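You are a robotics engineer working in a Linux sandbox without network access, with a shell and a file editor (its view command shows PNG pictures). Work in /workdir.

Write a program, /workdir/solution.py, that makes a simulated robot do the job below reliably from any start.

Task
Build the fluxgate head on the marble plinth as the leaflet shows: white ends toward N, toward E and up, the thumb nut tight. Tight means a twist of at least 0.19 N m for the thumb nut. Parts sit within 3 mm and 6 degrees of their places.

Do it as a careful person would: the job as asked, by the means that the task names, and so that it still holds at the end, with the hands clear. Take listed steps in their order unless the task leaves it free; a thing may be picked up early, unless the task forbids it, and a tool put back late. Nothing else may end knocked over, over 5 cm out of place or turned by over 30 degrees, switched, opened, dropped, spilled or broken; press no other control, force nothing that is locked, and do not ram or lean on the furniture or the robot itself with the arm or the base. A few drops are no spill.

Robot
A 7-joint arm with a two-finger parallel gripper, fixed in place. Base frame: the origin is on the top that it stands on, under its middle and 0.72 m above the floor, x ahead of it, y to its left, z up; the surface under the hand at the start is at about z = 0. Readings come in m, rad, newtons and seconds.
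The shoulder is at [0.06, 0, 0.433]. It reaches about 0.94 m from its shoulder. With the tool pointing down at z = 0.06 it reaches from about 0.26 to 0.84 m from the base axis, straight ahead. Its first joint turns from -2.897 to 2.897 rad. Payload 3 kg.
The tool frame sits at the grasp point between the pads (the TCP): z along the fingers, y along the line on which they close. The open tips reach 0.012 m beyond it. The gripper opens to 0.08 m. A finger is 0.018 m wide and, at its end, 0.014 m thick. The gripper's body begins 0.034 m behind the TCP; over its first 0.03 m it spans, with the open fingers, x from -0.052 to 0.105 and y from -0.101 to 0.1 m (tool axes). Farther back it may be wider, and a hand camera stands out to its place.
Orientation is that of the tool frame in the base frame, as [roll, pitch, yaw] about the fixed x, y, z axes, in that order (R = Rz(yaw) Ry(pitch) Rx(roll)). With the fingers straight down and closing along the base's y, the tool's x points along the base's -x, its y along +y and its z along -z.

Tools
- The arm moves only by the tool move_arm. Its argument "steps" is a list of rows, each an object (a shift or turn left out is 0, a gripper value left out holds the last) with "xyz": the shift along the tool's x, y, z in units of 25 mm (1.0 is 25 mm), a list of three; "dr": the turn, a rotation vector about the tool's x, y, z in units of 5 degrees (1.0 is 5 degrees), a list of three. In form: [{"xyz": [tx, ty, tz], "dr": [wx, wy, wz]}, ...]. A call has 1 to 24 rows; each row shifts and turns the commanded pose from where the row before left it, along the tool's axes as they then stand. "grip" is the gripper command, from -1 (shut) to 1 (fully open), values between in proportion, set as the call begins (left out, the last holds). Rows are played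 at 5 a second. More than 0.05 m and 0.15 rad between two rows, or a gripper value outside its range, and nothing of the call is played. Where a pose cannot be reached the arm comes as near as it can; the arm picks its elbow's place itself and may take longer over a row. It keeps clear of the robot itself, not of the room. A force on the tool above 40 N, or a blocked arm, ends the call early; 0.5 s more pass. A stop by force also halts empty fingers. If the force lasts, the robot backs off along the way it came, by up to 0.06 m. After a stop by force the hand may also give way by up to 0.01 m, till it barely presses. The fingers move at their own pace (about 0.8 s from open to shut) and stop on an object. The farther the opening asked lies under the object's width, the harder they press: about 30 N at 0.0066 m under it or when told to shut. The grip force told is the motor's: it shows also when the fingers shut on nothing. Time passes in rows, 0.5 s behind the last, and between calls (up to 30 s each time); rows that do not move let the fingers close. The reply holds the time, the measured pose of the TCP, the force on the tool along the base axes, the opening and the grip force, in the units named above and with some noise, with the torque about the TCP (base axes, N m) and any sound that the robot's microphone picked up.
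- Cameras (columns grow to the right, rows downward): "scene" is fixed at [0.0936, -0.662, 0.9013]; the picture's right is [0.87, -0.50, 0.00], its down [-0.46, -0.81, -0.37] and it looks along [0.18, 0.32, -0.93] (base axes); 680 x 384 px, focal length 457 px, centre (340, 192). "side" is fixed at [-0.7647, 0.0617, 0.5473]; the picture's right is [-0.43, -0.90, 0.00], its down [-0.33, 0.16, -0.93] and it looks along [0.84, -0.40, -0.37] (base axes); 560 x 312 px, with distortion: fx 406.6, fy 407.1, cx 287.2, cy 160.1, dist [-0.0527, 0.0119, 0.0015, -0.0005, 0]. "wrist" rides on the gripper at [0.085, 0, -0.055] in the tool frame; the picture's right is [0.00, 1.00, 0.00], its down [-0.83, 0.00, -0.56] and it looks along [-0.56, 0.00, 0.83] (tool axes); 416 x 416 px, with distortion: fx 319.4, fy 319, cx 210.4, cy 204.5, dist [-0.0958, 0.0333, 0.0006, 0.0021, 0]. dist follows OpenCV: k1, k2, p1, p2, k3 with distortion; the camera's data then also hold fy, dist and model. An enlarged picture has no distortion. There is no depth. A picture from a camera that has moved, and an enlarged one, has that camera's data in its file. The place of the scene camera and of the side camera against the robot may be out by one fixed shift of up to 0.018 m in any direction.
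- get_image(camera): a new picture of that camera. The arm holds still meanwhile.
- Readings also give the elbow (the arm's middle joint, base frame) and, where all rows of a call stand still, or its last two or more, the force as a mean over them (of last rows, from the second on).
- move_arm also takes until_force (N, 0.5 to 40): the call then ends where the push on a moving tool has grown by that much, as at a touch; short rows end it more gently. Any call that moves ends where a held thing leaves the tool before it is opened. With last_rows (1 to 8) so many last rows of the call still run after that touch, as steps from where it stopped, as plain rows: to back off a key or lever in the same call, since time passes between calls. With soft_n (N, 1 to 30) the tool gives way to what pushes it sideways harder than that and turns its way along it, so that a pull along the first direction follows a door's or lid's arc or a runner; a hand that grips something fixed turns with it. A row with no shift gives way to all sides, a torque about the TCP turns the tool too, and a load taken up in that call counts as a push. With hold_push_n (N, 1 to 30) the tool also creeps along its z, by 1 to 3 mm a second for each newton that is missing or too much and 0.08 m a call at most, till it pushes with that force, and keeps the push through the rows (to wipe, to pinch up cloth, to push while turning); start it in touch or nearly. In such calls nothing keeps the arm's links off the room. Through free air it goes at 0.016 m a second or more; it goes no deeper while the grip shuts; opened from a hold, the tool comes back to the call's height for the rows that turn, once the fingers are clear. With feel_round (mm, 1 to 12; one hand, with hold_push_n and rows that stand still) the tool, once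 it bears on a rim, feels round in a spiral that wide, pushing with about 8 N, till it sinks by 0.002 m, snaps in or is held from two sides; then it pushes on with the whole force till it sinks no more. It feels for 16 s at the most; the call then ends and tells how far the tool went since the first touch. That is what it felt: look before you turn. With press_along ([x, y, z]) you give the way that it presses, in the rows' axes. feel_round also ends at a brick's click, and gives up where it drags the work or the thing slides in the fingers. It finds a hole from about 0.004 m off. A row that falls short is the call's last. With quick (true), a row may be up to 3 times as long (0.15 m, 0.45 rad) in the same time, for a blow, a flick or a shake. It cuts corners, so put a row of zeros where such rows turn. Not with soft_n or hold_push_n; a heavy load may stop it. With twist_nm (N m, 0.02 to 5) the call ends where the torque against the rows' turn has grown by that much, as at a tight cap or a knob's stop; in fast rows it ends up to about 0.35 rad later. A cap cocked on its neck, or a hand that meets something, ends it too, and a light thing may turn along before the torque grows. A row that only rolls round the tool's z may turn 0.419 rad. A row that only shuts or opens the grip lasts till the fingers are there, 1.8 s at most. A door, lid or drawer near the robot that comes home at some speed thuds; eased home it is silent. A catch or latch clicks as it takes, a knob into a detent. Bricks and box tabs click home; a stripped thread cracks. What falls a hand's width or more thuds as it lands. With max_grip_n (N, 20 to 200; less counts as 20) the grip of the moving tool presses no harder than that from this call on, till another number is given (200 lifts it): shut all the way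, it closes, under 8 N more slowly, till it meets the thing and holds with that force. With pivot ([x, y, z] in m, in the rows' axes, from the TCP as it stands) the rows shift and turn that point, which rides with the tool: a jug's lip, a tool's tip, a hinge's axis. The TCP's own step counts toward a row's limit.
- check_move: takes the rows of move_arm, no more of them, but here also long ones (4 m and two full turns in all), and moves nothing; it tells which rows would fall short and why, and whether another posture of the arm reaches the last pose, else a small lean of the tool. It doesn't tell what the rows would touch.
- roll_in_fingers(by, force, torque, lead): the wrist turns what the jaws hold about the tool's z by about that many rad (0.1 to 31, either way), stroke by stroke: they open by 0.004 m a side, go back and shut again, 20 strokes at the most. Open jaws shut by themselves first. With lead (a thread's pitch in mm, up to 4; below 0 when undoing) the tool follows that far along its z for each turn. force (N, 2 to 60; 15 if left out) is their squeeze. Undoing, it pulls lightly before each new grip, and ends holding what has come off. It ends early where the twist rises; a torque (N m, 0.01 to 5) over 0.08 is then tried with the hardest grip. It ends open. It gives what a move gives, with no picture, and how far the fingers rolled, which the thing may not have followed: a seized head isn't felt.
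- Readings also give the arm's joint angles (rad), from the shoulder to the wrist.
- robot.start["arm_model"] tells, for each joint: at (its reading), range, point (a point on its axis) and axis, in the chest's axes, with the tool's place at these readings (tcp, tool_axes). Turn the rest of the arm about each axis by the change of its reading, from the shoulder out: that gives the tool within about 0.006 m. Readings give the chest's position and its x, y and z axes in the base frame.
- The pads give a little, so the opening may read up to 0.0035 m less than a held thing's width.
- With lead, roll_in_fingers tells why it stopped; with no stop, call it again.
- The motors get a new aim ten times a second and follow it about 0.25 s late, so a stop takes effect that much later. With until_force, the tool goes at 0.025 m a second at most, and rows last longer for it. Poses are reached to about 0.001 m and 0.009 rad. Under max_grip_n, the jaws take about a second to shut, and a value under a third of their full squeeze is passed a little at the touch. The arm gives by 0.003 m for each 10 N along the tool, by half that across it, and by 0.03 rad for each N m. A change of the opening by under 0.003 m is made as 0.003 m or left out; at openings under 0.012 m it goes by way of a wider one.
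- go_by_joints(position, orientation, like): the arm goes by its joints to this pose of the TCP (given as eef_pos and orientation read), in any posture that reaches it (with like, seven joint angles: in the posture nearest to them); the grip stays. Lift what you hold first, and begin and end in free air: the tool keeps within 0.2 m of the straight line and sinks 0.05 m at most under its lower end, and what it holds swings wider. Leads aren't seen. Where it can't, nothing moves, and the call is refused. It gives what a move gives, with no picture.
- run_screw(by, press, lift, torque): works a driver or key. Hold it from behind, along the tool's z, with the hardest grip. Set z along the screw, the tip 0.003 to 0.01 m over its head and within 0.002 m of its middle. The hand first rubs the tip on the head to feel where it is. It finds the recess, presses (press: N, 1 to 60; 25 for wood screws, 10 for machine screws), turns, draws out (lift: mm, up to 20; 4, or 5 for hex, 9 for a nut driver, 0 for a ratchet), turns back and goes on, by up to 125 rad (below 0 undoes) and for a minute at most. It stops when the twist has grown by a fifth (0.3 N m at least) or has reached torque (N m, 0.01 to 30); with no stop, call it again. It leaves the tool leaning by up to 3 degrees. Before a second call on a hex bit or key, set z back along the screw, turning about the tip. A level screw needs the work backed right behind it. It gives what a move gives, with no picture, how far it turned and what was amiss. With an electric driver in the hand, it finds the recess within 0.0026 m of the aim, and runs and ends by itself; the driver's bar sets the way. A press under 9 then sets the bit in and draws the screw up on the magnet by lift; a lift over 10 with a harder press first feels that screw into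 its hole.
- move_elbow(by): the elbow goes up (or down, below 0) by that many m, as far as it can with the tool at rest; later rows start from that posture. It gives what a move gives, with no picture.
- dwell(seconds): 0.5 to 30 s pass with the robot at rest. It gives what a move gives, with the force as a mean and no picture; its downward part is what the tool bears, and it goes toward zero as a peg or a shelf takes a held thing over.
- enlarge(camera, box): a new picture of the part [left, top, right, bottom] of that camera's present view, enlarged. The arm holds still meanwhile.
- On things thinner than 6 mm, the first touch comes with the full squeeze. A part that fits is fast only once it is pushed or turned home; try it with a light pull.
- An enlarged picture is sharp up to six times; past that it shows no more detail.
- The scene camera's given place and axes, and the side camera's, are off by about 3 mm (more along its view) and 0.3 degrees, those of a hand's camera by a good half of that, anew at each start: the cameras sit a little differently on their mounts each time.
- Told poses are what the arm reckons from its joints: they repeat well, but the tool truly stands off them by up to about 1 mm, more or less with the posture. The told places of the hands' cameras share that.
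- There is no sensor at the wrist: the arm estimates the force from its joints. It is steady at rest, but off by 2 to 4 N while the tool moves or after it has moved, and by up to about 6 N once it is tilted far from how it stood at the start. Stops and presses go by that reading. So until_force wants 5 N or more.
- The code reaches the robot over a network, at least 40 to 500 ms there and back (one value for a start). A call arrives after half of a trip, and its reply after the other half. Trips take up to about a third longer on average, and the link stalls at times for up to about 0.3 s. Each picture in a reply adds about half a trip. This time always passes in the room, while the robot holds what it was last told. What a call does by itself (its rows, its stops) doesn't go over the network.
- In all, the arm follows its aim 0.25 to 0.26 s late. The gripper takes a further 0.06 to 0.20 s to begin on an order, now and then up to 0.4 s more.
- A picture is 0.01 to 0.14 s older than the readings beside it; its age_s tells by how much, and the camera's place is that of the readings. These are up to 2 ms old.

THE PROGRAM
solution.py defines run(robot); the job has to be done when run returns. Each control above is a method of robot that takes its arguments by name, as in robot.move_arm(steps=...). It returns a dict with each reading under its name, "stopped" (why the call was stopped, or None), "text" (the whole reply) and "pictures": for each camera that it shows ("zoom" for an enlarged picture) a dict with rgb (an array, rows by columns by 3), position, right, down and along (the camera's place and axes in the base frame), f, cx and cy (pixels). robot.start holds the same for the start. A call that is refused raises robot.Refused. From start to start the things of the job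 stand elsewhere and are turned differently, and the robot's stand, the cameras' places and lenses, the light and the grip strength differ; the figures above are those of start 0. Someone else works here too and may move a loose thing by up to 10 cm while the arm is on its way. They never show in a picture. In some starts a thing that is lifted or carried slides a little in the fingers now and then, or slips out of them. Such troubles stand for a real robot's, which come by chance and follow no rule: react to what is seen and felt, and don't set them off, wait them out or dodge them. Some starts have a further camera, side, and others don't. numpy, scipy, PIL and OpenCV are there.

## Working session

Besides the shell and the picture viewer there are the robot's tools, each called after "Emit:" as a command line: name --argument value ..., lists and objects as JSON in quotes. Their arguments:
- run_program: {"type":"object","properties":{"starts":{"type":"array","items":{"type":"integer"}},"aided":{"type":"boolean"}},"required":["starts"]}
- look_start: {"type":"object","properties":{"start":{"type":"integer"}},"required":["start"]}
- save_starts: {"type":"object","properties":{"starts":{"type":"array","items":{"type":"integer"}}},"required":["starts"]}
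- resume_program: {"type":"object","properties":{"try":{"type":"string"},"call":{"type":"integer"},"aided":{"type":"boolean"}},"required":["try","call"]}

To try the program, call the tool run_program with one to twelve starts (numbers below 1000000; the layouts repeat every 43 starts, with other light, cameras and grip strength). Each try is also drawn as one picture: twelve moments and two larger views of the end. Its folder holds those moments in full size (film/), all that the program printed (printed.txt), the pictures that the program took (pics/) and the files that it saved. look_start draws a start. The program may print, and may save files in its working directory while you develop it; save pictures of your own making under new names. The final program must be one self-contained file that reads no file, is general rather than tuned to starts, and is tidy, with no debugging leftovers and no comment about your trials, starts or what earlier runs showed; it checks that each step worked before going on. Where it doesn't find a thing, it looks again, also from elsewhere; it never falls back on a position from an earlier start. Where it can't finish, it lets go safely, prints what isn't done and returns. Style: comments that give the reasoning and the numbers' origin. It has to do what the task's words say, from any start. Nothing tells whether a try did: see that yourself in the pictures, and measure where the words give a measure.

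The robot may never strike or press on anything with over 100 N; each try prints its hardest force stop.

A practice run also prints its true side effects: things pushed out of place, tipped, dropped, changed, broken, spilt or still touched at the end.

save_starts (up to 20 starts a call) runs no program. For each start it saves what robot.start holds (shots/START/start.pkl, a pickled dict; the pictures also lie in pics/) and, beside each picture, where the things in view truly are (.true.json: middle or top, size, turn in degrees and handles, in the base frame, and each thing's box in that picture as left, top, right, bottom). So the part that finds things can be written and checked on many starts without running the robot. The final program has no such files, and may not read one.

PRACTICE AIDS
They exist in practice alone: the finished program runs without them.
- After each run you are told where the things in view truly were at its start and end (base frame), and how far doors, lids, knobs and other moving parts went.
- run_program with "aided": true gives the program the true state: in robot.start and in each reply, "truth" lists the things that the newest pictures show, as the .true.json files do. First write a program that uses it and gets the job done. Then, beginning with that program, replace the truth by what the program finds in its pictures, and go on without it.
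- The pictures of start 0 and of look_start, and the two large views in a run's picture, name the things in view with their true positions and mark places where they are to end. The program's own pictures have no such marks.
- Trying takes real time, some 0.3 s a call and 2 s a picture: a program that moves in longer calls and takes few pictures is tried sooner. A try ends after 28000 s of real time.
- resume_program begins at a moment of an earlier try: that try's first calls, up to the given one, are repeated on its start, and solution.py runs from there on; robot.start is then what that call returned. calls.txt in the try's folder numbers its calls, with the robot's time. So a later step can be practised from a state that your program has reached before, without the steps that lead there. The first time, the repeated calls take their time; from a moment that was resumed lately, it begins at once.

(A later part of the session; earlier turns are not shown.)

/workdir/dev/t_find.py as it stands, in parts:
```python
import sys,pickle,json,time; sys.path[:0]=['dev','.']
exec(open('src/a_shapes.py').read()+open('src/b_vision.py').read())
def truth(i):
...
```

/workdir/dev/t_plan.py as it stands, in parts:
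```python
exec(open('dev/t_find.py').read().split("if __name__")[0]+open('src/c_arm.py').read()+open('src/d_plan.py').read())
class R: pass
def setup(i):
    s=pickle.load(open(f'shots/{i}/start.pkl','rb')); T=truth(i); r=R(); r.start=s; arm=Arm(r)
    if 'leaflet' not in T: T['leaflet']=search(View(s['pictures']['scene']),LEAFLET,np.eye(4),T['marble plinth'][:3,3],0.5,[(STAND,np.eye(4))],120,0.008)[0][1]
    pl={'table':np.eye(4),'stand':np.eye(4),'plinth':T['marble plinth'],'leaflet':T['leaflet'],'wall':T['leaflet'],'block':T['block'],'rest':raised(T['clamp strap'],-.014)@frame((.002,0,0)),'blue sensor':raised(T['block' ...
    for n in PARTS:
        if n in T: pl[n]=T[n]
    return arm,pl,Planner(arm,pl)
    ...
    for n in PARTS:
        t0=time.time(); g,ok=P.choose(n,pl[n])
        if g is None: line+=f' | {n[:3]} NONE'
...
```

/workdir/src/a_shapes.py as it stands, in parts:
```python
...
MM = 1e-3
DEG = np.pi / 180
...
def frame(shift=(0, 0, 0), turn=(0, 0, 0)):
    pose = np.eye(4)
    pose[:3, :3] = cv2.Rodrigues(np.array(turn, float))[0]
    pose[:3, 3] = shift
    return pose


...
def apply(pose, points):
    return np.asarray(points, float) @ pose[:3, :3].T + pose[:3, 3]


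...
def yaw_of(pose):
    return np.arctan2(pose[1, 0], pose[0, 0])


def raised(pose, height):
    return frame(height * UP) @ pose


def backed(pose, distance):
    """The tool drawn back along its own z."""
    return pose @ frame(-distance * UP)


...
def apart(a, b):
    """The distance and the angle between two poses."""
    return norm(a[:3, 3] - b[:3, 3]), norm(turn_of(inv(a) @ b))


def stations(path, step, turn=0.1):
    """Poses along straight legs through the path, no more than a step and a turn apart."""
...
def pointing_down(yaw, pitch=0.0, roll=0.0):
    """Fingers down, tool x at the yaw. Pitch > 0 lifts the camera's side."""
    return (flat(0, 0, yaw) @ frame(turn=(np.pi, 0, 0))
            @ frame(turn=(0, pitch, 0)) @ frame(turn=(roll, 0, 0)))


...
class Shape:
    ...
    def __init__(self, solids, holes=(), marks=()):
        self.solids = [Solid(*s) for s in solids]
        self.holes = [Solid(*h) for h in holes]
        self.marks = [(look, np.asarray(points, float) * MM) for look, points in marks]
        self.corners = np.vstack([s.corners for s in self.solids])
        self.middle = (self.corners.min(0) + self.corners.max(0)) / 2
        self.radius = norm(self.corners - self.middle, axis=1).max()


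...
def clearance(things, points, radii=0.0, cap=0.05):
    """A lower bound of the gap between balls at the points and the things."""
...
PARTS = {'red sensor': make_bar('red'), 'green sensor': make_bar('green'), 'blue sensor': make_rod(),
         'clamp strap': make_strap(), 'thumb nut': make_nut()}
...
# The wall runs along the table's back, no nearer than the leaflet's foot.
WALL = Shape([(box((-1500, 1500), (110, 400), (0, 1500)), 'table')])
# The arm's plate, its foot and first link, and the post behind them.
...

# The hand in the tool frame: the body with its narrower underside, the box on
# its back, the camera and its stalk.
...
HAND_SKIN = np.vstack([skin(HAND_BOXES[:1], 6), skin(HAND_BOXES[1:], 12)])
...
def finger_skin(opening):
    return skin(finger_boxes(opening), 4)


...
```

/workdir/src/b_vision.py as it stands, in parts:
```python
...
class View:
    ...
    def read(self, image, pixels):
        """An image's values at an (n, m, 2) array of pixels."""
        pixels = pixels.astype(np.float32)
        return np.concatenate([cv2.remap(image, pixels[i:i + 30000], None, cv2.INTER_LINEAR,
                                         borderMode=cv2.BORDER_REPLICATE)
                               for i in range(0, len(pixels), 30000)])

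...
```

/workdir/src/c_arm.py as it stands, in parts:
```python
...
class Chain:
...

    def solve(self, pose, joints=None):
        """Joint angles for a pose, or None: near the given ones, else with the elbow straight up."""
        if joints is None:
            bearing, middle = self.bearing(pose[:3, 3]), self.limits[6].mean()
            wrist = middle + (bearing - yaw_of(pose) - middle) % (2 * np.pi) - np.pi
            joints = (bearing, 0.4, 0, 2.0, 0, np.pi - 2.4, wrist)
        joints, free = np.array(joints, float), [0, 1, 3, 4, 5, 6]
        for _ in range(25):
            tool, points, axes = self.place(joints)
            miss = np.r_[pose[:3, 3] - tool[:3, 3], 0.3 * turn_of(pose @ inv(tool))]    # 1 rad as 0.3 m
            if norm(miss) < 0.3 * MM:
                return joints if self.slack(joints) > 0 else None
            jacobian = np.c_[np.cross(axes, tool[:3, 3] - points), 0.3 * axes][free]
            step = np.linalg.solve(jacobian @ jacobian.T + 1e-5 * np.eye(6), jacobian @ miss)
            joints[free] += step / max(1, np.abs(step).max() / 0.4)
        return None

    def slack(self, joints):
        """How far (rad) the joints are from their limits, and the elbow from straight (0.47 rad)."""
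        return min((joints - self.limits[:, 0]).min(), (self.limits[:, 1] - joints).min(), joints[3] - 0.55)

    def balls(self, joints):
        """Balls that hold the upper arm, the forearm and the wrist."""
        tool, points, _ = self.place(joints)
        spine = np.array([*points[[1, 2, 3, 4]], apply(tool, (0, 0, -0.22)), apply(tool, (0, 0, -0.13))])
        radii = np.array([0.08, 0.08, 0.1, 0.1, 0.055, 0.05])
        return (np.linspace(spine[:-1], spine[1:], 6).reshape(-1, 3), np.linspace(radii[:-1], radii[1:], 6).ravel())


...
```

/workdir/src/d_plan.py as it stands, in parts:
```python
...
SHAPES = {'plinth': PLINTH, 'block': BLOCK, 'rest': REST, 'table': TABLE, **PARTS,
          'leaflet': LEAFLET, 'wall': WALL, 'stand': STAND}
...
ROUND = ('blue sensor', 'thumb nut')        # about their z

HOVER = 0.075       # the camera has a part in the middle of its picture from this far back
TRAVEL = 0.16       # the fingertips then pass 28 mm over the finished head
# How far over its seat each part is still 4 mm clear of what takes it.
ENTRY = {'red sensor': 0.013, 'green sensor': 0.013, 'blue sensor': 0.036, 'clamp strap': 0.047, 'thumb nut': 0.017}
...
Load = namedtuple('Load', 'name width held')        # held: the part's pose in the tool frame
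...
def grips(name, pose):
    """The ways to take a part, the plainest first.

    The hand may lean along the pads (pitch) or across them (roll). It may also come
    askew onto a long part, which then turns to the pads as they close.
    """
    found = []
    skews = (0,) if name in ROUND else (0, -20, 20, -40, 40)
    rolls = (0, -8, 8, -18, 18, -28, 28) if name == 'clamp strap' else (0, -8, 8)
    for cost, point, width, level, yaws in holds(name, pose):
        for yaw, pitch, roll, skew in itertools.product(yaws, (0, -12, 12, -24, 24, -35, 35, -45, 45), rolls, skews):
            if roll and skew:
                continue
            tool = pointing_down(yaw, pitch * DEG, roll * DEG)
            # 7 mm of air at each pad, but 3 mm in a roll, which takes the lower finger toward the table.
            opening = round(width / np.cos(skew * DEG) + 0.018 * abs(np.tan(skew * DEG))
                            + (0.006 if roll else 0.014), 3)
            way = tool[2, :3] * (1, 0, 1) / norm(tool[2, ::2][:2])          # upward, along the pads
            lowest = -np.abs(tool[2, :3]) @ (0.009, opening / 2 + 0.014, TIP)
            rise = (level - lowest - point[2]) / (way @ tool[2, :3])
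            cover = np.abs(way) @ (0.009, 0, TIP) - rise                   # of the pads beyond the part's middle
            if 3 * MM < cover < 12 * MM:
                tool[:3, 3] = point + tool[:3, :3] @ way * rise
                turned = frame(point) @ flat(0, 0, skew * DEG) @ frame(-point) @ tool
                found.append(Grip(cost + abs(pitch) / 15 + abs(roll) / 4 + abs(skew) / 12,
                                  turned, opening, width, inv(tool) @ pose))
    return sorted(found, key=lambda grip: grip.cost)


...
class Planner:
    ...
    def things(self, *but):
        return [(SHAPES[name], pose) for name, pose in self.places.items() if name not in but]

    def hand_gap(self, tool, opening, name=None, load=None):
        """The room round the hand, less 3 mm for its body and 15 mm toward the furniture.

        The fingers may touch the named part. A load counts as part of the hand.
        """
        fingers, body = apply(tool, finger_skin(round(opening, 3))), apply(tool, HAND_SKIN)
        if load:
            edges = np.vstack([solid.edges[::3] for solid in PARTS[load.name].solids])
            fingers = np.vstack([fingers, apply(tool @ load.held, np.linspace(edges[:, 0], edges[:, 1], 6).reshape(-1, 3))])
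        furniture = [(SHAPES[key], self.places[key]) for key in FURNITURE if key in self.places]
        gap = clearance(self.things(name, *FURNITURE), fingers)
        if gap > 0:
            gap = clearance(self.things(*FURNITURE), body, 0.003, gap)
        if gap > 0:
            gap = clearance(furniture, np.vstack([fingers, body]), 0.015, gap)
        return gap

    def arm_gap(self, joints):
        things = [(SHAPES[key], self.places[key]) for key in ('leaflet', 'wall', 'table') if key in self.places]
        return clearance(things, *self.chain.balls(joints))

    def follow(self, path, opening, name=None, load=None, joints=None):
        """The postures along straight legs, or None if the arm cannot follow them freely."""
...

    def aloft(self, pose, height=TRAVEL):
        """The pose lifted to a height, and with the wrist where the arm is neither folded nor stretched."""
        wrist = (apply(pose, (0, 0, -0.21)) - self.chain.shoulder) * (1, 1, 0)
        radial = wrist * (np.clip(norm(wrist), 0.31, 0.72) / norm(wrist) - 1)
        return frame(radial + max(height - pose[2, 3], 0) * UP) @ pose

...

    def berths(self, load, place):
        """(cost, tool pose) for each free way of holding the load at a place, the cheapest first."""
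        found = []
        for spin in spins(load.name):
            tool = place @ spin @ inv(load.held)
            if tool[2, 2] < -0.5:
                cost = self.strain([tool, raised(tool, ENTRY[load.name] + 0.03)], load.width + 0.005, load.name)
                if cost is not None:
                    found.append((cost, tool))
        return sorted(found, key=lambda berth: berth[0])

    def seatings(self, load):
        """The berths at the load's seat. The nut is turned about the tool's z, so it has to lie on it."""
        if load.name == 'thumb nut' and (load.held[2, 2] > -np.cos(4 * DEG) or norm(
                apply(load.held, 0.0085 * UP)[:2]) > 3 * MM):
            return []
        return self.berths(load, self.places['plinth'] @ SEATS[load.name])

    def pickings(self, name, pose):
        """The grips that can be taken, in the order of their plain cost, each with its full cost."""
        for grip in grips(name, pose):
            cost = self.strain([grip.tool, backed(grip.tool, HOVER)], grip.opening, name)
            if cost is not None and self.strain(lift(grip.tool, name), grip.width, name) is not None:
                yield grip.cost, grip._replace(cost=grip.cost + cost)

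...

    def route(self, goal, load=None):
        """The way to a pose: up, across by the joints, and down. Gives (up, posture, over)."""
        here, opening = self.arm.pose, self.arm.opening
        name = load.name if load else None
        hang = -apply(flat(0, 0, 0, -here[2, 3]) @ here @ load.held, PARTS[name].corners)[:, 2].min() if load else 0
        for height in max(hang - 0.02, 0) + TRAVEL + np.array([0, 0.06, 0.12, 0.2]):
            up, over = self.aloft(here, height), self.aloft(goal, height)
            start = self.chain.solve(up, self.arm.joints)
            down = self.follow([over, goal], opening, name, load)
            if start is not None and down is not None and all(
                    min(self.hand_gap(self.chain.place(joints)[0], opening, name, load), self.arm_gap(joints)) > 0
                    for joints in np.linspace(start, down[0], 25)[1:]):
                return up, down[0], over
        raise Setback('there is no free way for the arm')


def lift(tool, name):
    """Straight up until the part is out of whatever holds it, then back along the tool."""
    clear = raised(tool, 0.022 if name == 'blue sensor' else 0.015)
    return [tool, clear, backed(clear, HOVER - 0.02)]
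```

```bash
cd /workdir && python - <<'EOF'
s=open('src/d_plan.py').read()
s=s.replace("""HOVER = 0.075       # the camera has a part in the middle of its picture from this far back
""","""HOVER = 0.075       # the camera has a part in the middle of its picture from this far back
POISE = 0.026       # from this far back the fingertips are just clear of any part
""")
s=s.replace("(0, -20, 20, -40, 40)","(0, -20, 20, -40, 40, -60, 60)")
s=s.replace("less 3 mm for its body and 15 mm toward","less 3 mm for its body and 8 mm toward").replace("np.vstack([fingers, body]), 0.015, gap)","np.vstack([fingers, body]), 0.008, gap)")
old=s[s.index("    def aloft("):s.index("    def berths(")]
new='''    def aloft(self, pose, height=0.0):
        """The pose lifted to a height, and shifted to where the arm is neither folded nor stretched.

        The wrist is 0.21 m behind the TCP and 0.088 m nearer the base; the elbow
        has room to spare while it is 0.235 to 0.69 m from the shoulder.
        """
        pose = raised(pose, max(height - pose[2, 3], 0))
        *across, up = apply(pose, (0, 0, -0.21)) - self.chain.shoulder
        least, most = 0.088 + np.sqrt(np.maximum(np.square((0.235, 0.69)) - up ** 2, 0))
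        return frame(np.r_[across, 0] * (np.clip(norm(across), least, most) / norm(across) - 1)) @ pose

    def approach(self, tool):
        """The way out from a grip for the empty hand, up to where it looks at the part."""
        return [tool, backed(tool, POISE), self.aloft(backed(tool, HOVER))]

    def lift(self, tool):
        """The way out with a part: straight up first, for the blue sensor stands 15 mm deep in its block."""
        return [tool, raised(tool, 0.02), self.aloft(backed(raised(tool, 0.02), HOVER - 0.02))]

    def entrance(self, tool, name):
        """The way out from a berth, up to where the hand looks at it."""
        return [tool, raised(tool, ENTRY[name]), self.aloft(raised(tool, ENTRY[name] + 0.04))]

    def strain(self, path, opening, name):
        """What it costs to have the tool at the start of a path and leave by it; None if that cannot be done."""
        postures = self.follow([*path, self.aloft(path[-1], TRAVEL)], opening, name)
        if postures is None:
            return None
        tight = max(0.0, 1 - min(map(self.chain.slack, postures)) / 0.3)
        return 2 * tight ** 3 + 0.1 * abs(postures[0][6] - self.arm.joints[6])

'''
s=s.replace(old,new)
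s=s.replace("self.strain([tool, raised(tool, ENTRY[load.name] + 0.03)], load.width","self.strain(self.entrance(tool, load.name), load.width")
old=s[s.index("    def pickings("):s.index("    def route(")]
new='''    def effort(self, name, grip):
        """What it costs to take a grip and lift the part; None if that cannot be done."""
        beside = self.things(name, 'table', 'block', 'rest')
        if clearance(beside, apply(grip.tool @ grip.held, PARTS[name].skin)) < min(
                0.003, clearance(beside, apply(self.places[name], PARTS[name].skin)) - 1e-4):
            return None         # it would turn into something
        cost = self.strain(self.approach(grip.tool), grip.opening, name)
        if cost is None or self.strain(self.lift(grip.tool), grip.width, name) is None:
            return None
        return grip.cost + cost

    def choose(self, name, barred=()):
        """The best grip, and whether it also serves at the seat. A second grip costs like a lean of 45 degrees."""
        best, seatable = (np.inf, None, False), {}
        for grip in grips(name, self.places[name]):
            if grip.cost > best[0] - 0.2:
                break
            key = tuple(np.round(grip.held[:3, 2:] if name in ROUND else grip.held[:3], 3).ravel())
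            if any(np.less(apart(grip.tool, tool), (0.004, 4 * DEG)).all() for tool in barred) or (
                    seatable.get(key) == [] and grip.cost + 3 > best[0]):
                continue
            cost = self.effort(name, grip)
            if cost is None:
                continue
            if key not in seatable:
                seatable[key] = self.seatings(Load(name, grip.width, grip.held))
            cost += seatable[key][0][0] if seatable[key] else 3
            if cost < best[0]:
                best = cost, grip, bool(seatable[key])
        return best[1:]

'''
s=s.replace(old,new)
s=s[:s.index("\n\ndef lift(tool, name)")]
s=s.replace("""            edges = np.vstack([solid.edges[::3] for solid in PARTS[load.name].solids])
            fingers = np.vstack([fingers, apply(tool @ load.held, np.linspace(edges[:, 0], edges[:, 1], 6).reshape(-1, 3))])
""","""            fingers = np.vstack([fingers, apply(tool @ load.held, PARTS[load.name].skin)])
""")
open('src/d_plan.py','w').write(s)
s=open('src/a_shapes.py').read()
s=s.replace("""        self.middle = (self.corners.min(0)""","""        edges = np.vstack([s.edges for s in self.solids])
        skin = np.linspace(edges[:, 0], edges[:, 1], 12).reshape(-1, 3)
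        self.skin = skin[np.unique((skin / 0.004).round(), axis=0, return_index=True)[1]]     # a point every 4 mm
        self.middle = (self.corners.min(0)""")
open('src/a_shapes.py','w').write(s)
s=open('src/c_arm.py').read()
s=s.replace("return joints if self.slack(joints) > 0 else None","return joints if self.slack(joints) > 0.03 else None")
open('src/c_arm.py','w').write(s)
s=open('dev/t_plan.py').read()
s=s.replace("P.choose(n,pl[n])","P.choose(n)")
open('dev/t_plan.py','w').write(s)
EOF
cat > dev/t_wall.py <<'EOF'
exec(open('dev/t_plan.py').read().split("if __name__=='__main__':\n  for i in map")[0])
arm,pl,P=setup(9)
for az,yaw,pitch in ((0,25,0),(0,180,0),(0,90,0),(0,25,-30),(0,180,30)):
    T=frame(arm.chain.shoulder*(1,1,0)+(0.36,0,0.35))@pointing_down(yaw*DEG,pitch*DEG); q=arm.chain.solve(T)
    b,r=arm.chain.balls(q)
    print(yaw,pitch,'hand y',apply(inv(pl['leaflet'])@T,HAND_SKIN)[:,1].max().round(3),'arm y',(apply(inv(pl['leaflet']),b)[:,1]+r).max().round(3),round(P.hand_gap(T,.08),3),round(P.arm_gap(q),3))
EOF
python dev/t_wall.py; timeout 550 python dev/t_plan.py
```

```text
25 0 hand y 0.125 arm y 0.078 -0.023 0.032
180 0 hand y 0.124 arm y 0.078 -0.022 0.032
90 0 hand y 0.115 arm y 0.078 -0.013 0.032
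25 -30 hand y 0.156 arm y 0.177 -0.054 -0.067
180 30 hand y 0.165 arm y 0.148 -0.063 -0.038
 0 | red ok c2.0 p0 r8 x0 o20 1s | gre ok c0.0 p0 r0 x-0 o28 0s | blu ok c0.0 p0 r0 x-0 o30 1s | cla ok c0.0 p0 r0 x0 o40 0s | thu RE c0.8 p-12 r0 x-0 o40 1s
 1 | red ok c3.3 p24 r0 x0 o36 2s | gre ok c2.5 p0 r0 x12 o36 1s | blu ok c0.0 p0 r0 x0 o30 1s | cla ok c1.7 p0 r0 x0 o48 1s | thu ok c0.0 p0 r0 x0 o40 1s
 2 | red ok c4.9 p-24 r0 x0 o48 3s | gre ok c0.8 p12 r0 x0 o28 0s | blu ok c0.0 p0 r0 x-0 o30 1s | cla ok c0.0 p0 r0 x0 o40 0s | thu RE c0.8 p-12 r0 x0 o40 1s
 3 | red ok c0.0 p0 r0 x-0 o28 0s | gre ok c0.0 p0 r0 x0 o28 1s | blu ok c0.0 p0 r0 x-0 o30 1s | cla ok c8.6 p35 r0 x44 o68 29s | thu ok c0.0 p0 r0 x-0 o40 1s
 4 | red RE c3.3 p-24 r0 x0 o36 6s | gre ok c0.8 p-12 r0 x0 o28 1s | blu ok c0.0 p0 r0 x0 o30 2s | cla ok c0.0 p0 r0 x-0 o40 0s | thu ok c0.0 p0 r0 x0 o40 3s
 5 | red ok c0.0 p0 r0 x-0 o28 0s | gre ok c0.0 p0 r0 x0 o28 0s | blu ok c0.0 p0 r0 x-0 o30 1s | cla ok c2.3 p35 r0 x-0 o40 1s | thu ok c0.0 p0 r0 x-0 o40 1s
 6 | red ok c0.0 p0 r0 x-0 o28 0s | gre ok c0.8 p12 r0 x-0 o28 1s | blu ok c0.0 p0 r0 x-0 o30 1s | cla ok c0.0 p0 r0 x-0 o40 0s | thu ok c0.0 p0 r0 x-0 o40 1s
 7 | red ok c0.0 p0 r0 x-0 o28 0s | gre ok c0.0 p0 r0 x0 o28 0s | blu ok c0.0 p0 r0 x-0 o30 1s | cla ok c0.0 p0 r0 x-0 o40 0s | thu RE c0.8 p-12 r0 x0 o40 2s
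 8 | red ok c0.0 p0 r0 x-0 o28 0s | gre ok c0.8 p12 r0 x0 o28 1s | blu ok c0.0 p0 r0 x0 o30 1s | cla ok c0.0 p0 r0 x-0 o40 0s | thu ok c0.0 p0 r0 x0 o40 1s
 9 | red NONE 5s | gre ok c1.6 p24 r0 x-0 o28 1s | blu ok c0.0 p0 r0 x-0 o30 1s | cla ok c0.0 p0 r0 x0 o40 0s | thu RE c1.6 p24 r0 x-0 o40 1s
10 | red NONE 4s | gre ok c1.6 p12 r0 x12 o28 1s | blu ok c0.0 p0 r0 x-0 o30 1s | cla ok c0.0 p0 r0 x0 o40 0s | thu ok c0.0 p0 r0 x-0 o40 1s
11 | red ok c0.0 p0 r0 x-0 o28 0s | gre ok c0.8 p12 r0 x-0 o28 1s | blu ok c0.0 p0 r0 x-0 o30 1s | cla ok c0.8 p-12 r0 x-0 o40 0s | thu ok c0.0 p0 r0 x-0 o40 1s
12 | red ok c0.0 p0 r0 x-0 o28 0s | gre ok c0.0 p0 r0 x0 o28 1s | blu ok c0.0 p0 r0 x-0 o30 1s | cla ok c0.0 p0 r0 x-0 o40 0s | thu RE c0.8 p-12 r0 x-0 o40 3s
13 | red RE c5.7 p35 r0 x0 o48 3s | gre ok c0.0 p0 r0 x-0 o28 0s | blu ok c0.0 p0 r0 x0 o30 1s | cla ok c0.0 p0 r0 x-0 o40 0s | thu ok c0.0 p0 r0 x0 o40 1s
14 | red ok c0.0 p0 r0 x0 o28 0s | gre ok c0.0 p0 r0 x0 o28 0s | blu ok c0.0 p0 r0 x-0 o30 1s | cla ok c0.0 p0 r0 x-0 o40 0s | thu ok c0.0 p0 r0 x0 o40 1s
15 | red ok c3.3 p0 r0 x0 o48 2s | gre ok c2.8 p12 r8 x0 o20 1s | blu ok c0.0 p0 r0 x-0 o30 1s | cla ok c0.0 p0 r0 x0 o40 0s | thu ok c0.0 p0 r0 x0 o40 1s
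16 | red ok c0.0 p0 r0 x-0 o28 0s | gre ok c0.8 p12 r0 x0 o28 1s | blu ok c0.0 p0 r0 x-0 o30 1s | cla ok c0.0 p0 r0 x-0 o40 0s | thu ok c0.0 p0 r0 x-0 o40 1s
17 | red ok c0.0 p0 r0 x0 o28 1s | gre ok c2.0 p0 r8 x-0 o20 0s | blu ok c0.0 p0 r0 x0 o30 1s | cla ok c0.0 p0 r0 x-0 o40 0s | thu ok c0.0 p0 r0 x-0 o40 2s
18 | red ok c0.0 p0 r0 x0 o28 0s | gre ok c0.0 p0 r0 x0 o28 0s | blu ok c0.0 p0 r0 x-0 o30 1s | cla ok c0.0 p0 r0 x-0 o40 0s | thu RE c0.8 p12 r0 x-0 o40 2s
19 | red ok c0.0 p0 r0 x-0 o28 0s | gre ok c0.0 p0 r0 x-0 o28 0s | blu ok c0.0 p0 r0 x-0 o30 1s | cla ok c0.0 p0 r0 x0 o40 0s | thu ok c0.0 p0 r0 x0 o40 1s
```

```bash
cd /workdir && cat > dev/t_why.py <<'EOF'
exec(open('dev/t_plan.py').read().split("if __name__=='__main__':\n  for i in map")[0])
i=int(sys.argv[1]); n=[k for k in PARTS if k.startswith(sys.argv[2])][0]
arm,pl,P=setup(i); print(n,pl[n][:3,3],yaw_of(pl[n])/DEG,'plinth',pl['plinth'][:2,3],yaw_of(pl['plinth'])/DEG)
out=[]
for g in grips(n,pl[n]):
    pts=np.vstack([apply(g.tool,finger_skin(g.opening)),apply(g.tool,HAND_SKIN)])
    gaps={k:clearance([(SHAPES[k],p)],pts) for k,p in pl.items() if k not in (n,'table')}
    k=min(gaps,key=gaps.get)
    if gaps[k]<0.003: continue
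    why=''
    path=P.approach(g.tool); path.append(P.aloft(path[-1],TRAVEL))
    for j,p in enumerate([path[0]]+stations(path,.015)):
        if P.hand_gap(p,g.opening,n)<=0:
            pts=np.vstack([apply(p,finger_skin(g.opening)),apply(p,HAND_SKIN)])
            gg={k:clearance([(SHAPES[k],pp)],pts) for k,pp in pl.items() if k not in (n,'table')}
            kk=min(gg,key=gg.get); why+=f' hand@{j} {kk} {gg[kk]*1e3:.0f}'; break
    q=arm.chain.solve(g.tool)
    sk=(yaw_of(g.tool@g.held)-yaw_of(pl[n]))/DEG
    out.append(f'c{g.cost:.1f} x{inv(g.held)[0,3]*1e3:.0f} yaw{yaw_of(g.tool)/DEG:.0f} sk{(sk+180)%360-180:.0f} p{np.degrees(np.arcsin(g.tool[2,0])):.0f} r{np.degrees(np.arcsin(g.tool[2,1])):.0f} {k} {gaps[k]*1e3:.0f} {"noIK" if q is None else q.round(1)} {why} eff {P.effort(n,g)}')
print(len(out)); print('\n'.join(out[:22]))
EOF
python dev/t_why.py 9 red; python dev/t_why.py 10 red
```

```text
red sensor [ 0.131 -0.178  0.008] -36.0 plinth [ 0.27  -0.275] -123.0
2
c2.7 x41 yaw-36 sk0 p0 r0 stand 5 noIK  hand@0 stand 5 eff None
c4.7 x41 yaw-36 sk0 p0 r-8 stand 6 noIK  hand@0 stand 6 eff None
red sensor [ 0.201 -0.098  0.008] -162.0 plinth [ 0.29  -0.297] -46.0
24
c1.5 x-22 yaw18 sk0 p0 r0 stand 6 noIK  hand@0 stand 6 eff None
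c2.5 x0 yaw-2 sk-20 p-12 r0 stand 5 noIK  hand@0 stand 5 eff None
c2.5 x-12 yaw-2 sk-20 p0 r0 leaflet 4 noIK  hand@0 leaflet 4 eff None
c3.5 x-22 yaw18 sk0 p0 r-8 plinth 8 noIK  eff None
c3.5 x-41 yaw18 sk0 p12 r0 stand 5 noIK  hand@0 stand 5 eff None
c3.6 x0 yaw18 sk0 p-24 r-7 leaflet 4 noIK  hand@0 leaflet 4 eff None
c3.6 x-12 yaw18 sk0 p-12 r-8 plinth 7 noIK  hand@0 plinth 7 eff None
c4.1 x12 yaw-2 sk-20 p-24 r0 stand 5 [-0.8  0.7  0.   2.7 -1.6  0.3 -2.3]  hand@0 stand 5 eff None
c4.1 x0 yaw-22 sk-40 p-12 r0 stand 3 [-0.5  0.8  0.   3.   0.1 -0.4 -3.4]  hand@0 stand 3 eff None
c4.3 x0 yaw-162 sk0 p35 r7 plinth 5 [-0.6  0.7  0.   2.7 -1.   0.4  0.2]  hand@0 plinth 5 eff None
c4.4 x12 yaw18 sk0 p-24 r-7 stand 4 noIK  hand@0 stand 4 eff None
c5.1 x12 yaw18 sk0 p-35 r-7 leaflet 3 noIK  hand@0 leaflet 3 eff None
c5.2 x-41 yaw-142 sk20 p12 r0 stand 5 [-0.6  0.7  0.   2.7 -2.2  0.2  1. ]  hand@0 stand 5 eff None
c5.5 x22 yaw-2 sk-20 p-35 r0 stand 7 [-0.7  0.7  0.   2.8 -1.1  0.4 -2.6]  hand@0 stand 7 eff None
c5.5 x-41 yaw18 sk0 p12 r-8 plinth 6 noIK  eff None
c5.8 x22 yaw18 sk0 p-35 r-7 stand 6 noIK  hand@0 stand 6 eff None
c6.0 x-41 yaw-142 sk20 p24 r0 leaflet 6 [-0.5  0.7  0.   2.7 -1.7  0.4  0.6]  hand@0 leaflet 6 eff None
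c6.5 x12 yaw-22 sk-40 p-35 r0 leaflet 4 [-0.7  0.7  0.   2.8 -0.7  0.3 -2.8]  hand@0 leaflet 4 eff None
c6.5 x22 yaw-162 sk0 p45 r6 plinth 4 [-0.5  0.7  0.   2.7 -0.9  0.6  0.2]  hand@0 plinth 4 eff None
c7.3 x-0 yaw138 sk-60 p35 r0 stand 3 [-0.6  0.7  0.   2.8  0.3  0.3 -0.2]  hand@0 stand 3 eff None
c7.8 x22 yaw158 sk-40 p45 r0 stand 3 [-0.7  0.7  0.   2.7 -0.4  0.5  0.1]  hand@0 stand 3 eff None
c7.8 x22 yaw-22 sk-40 p-45 r0 leaflet 6 [-0.7  0.7  0.   2.7 -0.4  0.5 -3. ]  hand@0 leaflet 6 eff None
```

```bash
cd /workdir && python - <<'EOF'
s=open('src/a_shapes.py').read()
old=s[s.index("# The hand in the tool frame"):s.index("TIP = ")]
new='''# The hand in the tool frame: its underside, its body (thicker toward the middle), the
# flange and the handle over it, the box on its back, the camera and the camera's stalk.
HAND_BOXES = [((-20, 20), (-98, 98), (-44, -34)), ((-21, 21), (-102, 102), (-100, -44)),
              ((-26, 26), (-65, 65), (-100, -46)), ((-31, 31), (-30, 30), (-105, -50)),
              ((-42, 42), (-42, 42), (-160, -105)), ((-28, 28), (-92, 92), (-142, -100)),
              ((-52, -30), (-18, 18), (-80, -38)), ((76, 106), (-14, 14), (-82, -46)),
              ((30, 85), (-6, 6), (-105, -70))]
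'''
s=s.replace(old,new).replace("(110, 400)","(115, 400)")
open('src/a_shapes.py','w').write(s)
s=open('src/c_arm.py').read()
old=s[s.index("    def solve("):s.index("        joints, free =")]
new='''    def guess(self, pose, swivel=0.0):
        """A posture to solve from, with the elbow straight up or swung aside."""
        bearing, middle = self.bearing(pose[:3, 3]), self.limits[6].mean()
        wrist = middle + (bearing - yaw_of(pose) - middle) % (2 * np.pi) - np.pi
        return np.array([bearing - 0.7 * swivel, 0.4, swivel, 2.0, 0, np.pi - 2.4, wrist])

    def solve(self, pose, joints):
        """Joint angles for a pose near the given ones, the third joint kept; None if out of reach."""
'''
s=s.replace(old,new)
open('src/c_arm.py','w').write(s)
EOF
cat > dev/t_dense.py <<'EOF'
exec(open('dev/t_plan.py').read().split("if __name__=='__main__':\n  for i in map")[0])
i=int(sys.argv[1]); n='red sensor'
arm,pl,P=setup(i); rng=np.random.default_rng(0); out=[]
pose=pl[n]
for _ in range(14000):
    x=rng.uniform(-44,44); sk=rng.uniform(-62,62); p=rng.uniform(-45,45); r=rng.uniform(-8,8); fl=rng.integers(2)
    T=frame(apply(pose,(x*MM,0,.007)))@pointing_down(yaw_of(pose)+fl*np.pi+sk*DEG,p*DEG,r*DEG)
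    pts=apply(T,HAND_SKIN); g=1
    for k in ('stand','leaflet','plinth','table'):
        g=min(g,clearance([(SHAPES[k],pl[k])],pts,0,g))
        if g<.004: break
    if g<.004: continue
    qs=[(arm.chain.solve(T,arm.chain.guess(T,sw)),sw) for sw in (0,.4,-.4,.8,-.8)]
    out.append((g,f'x{x:.0f} sk{sk:.0f} p{p:.0f} r{r:.0f} fl{fl} '+' '.join(f'{sw}:{arm.chain.slack(q):.2f}' for q,sw in qs if q is not None)))
print(len(out))
for g,t in sorted(out)[::-1][:14]: print(f'{g*1e3:.0f}',t)
EOF
(python dev/t_dense.py 9 > /tmp/a & python dev/t_dense.py 10 > /tmp/b; wait; cat /tmp/a /tmp/b)
```

```text
10
6 x41 sk1 p-1 r2 fl0 
6 x42 sk-5 p-1 r3 fl0 0:0.06
5 x42 sk1 p-1 r3 fl0 0:0.03
5 x40 sk1 p2 r1 fl0 
5 x42 sk2 p-1 r4 fl0 
5 x43 sk-20 p-4 r8 fl0 
4 x41 sk17 p3 r-8 fl1 0:0.15 0.4:0.17 -0.4:0.37 -0.8:0.29
4 x44 sk-20 p-4 r6 fl0 0:0.15
4 x43 sk14 p2 r-7 fl1 0:0.15 0.4:0.14 -0.4:0.37 -0.8:0.29
4 x36 sk5 p-1 r8 fl0 
274
15 x-24 sk-6 p3 r4 fl1 
13 x-18 sk-2 p-1 r6 fl1 -0.4:0.29
13 x-28 sk-3 p7 r4 fl1 
13 x-27 sk-18 p6 r7 fl1 
12 x-38 sk23 p18 r-5 fl0 0:0.35 0.4:0.32 -0.4:0.15 0.8:0.26
12 x-24 sk-8 p5 r4 fl1 
12 x-1 sk-17 p-18 r8 fl1 0.4:0.30 -0.4:0.35
12 x-25 sk-4 p3 r-4 fl1 
12 x-16 sk-4 p-2 r2 fl1 
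11 x-5 sk-11 p-14 r6 fl1 0.4:0.29 -0.4:0.15
11 x-28 sk-2 p8 r5 fl1 
11 x-7 sk-22 p-15 r6 fl1 0.4:0.30 -0.4:0.18
11 x-22 sk-7 p4 r5 fl1 
11 x-17 sk-19 p1 r5 fl1 
```

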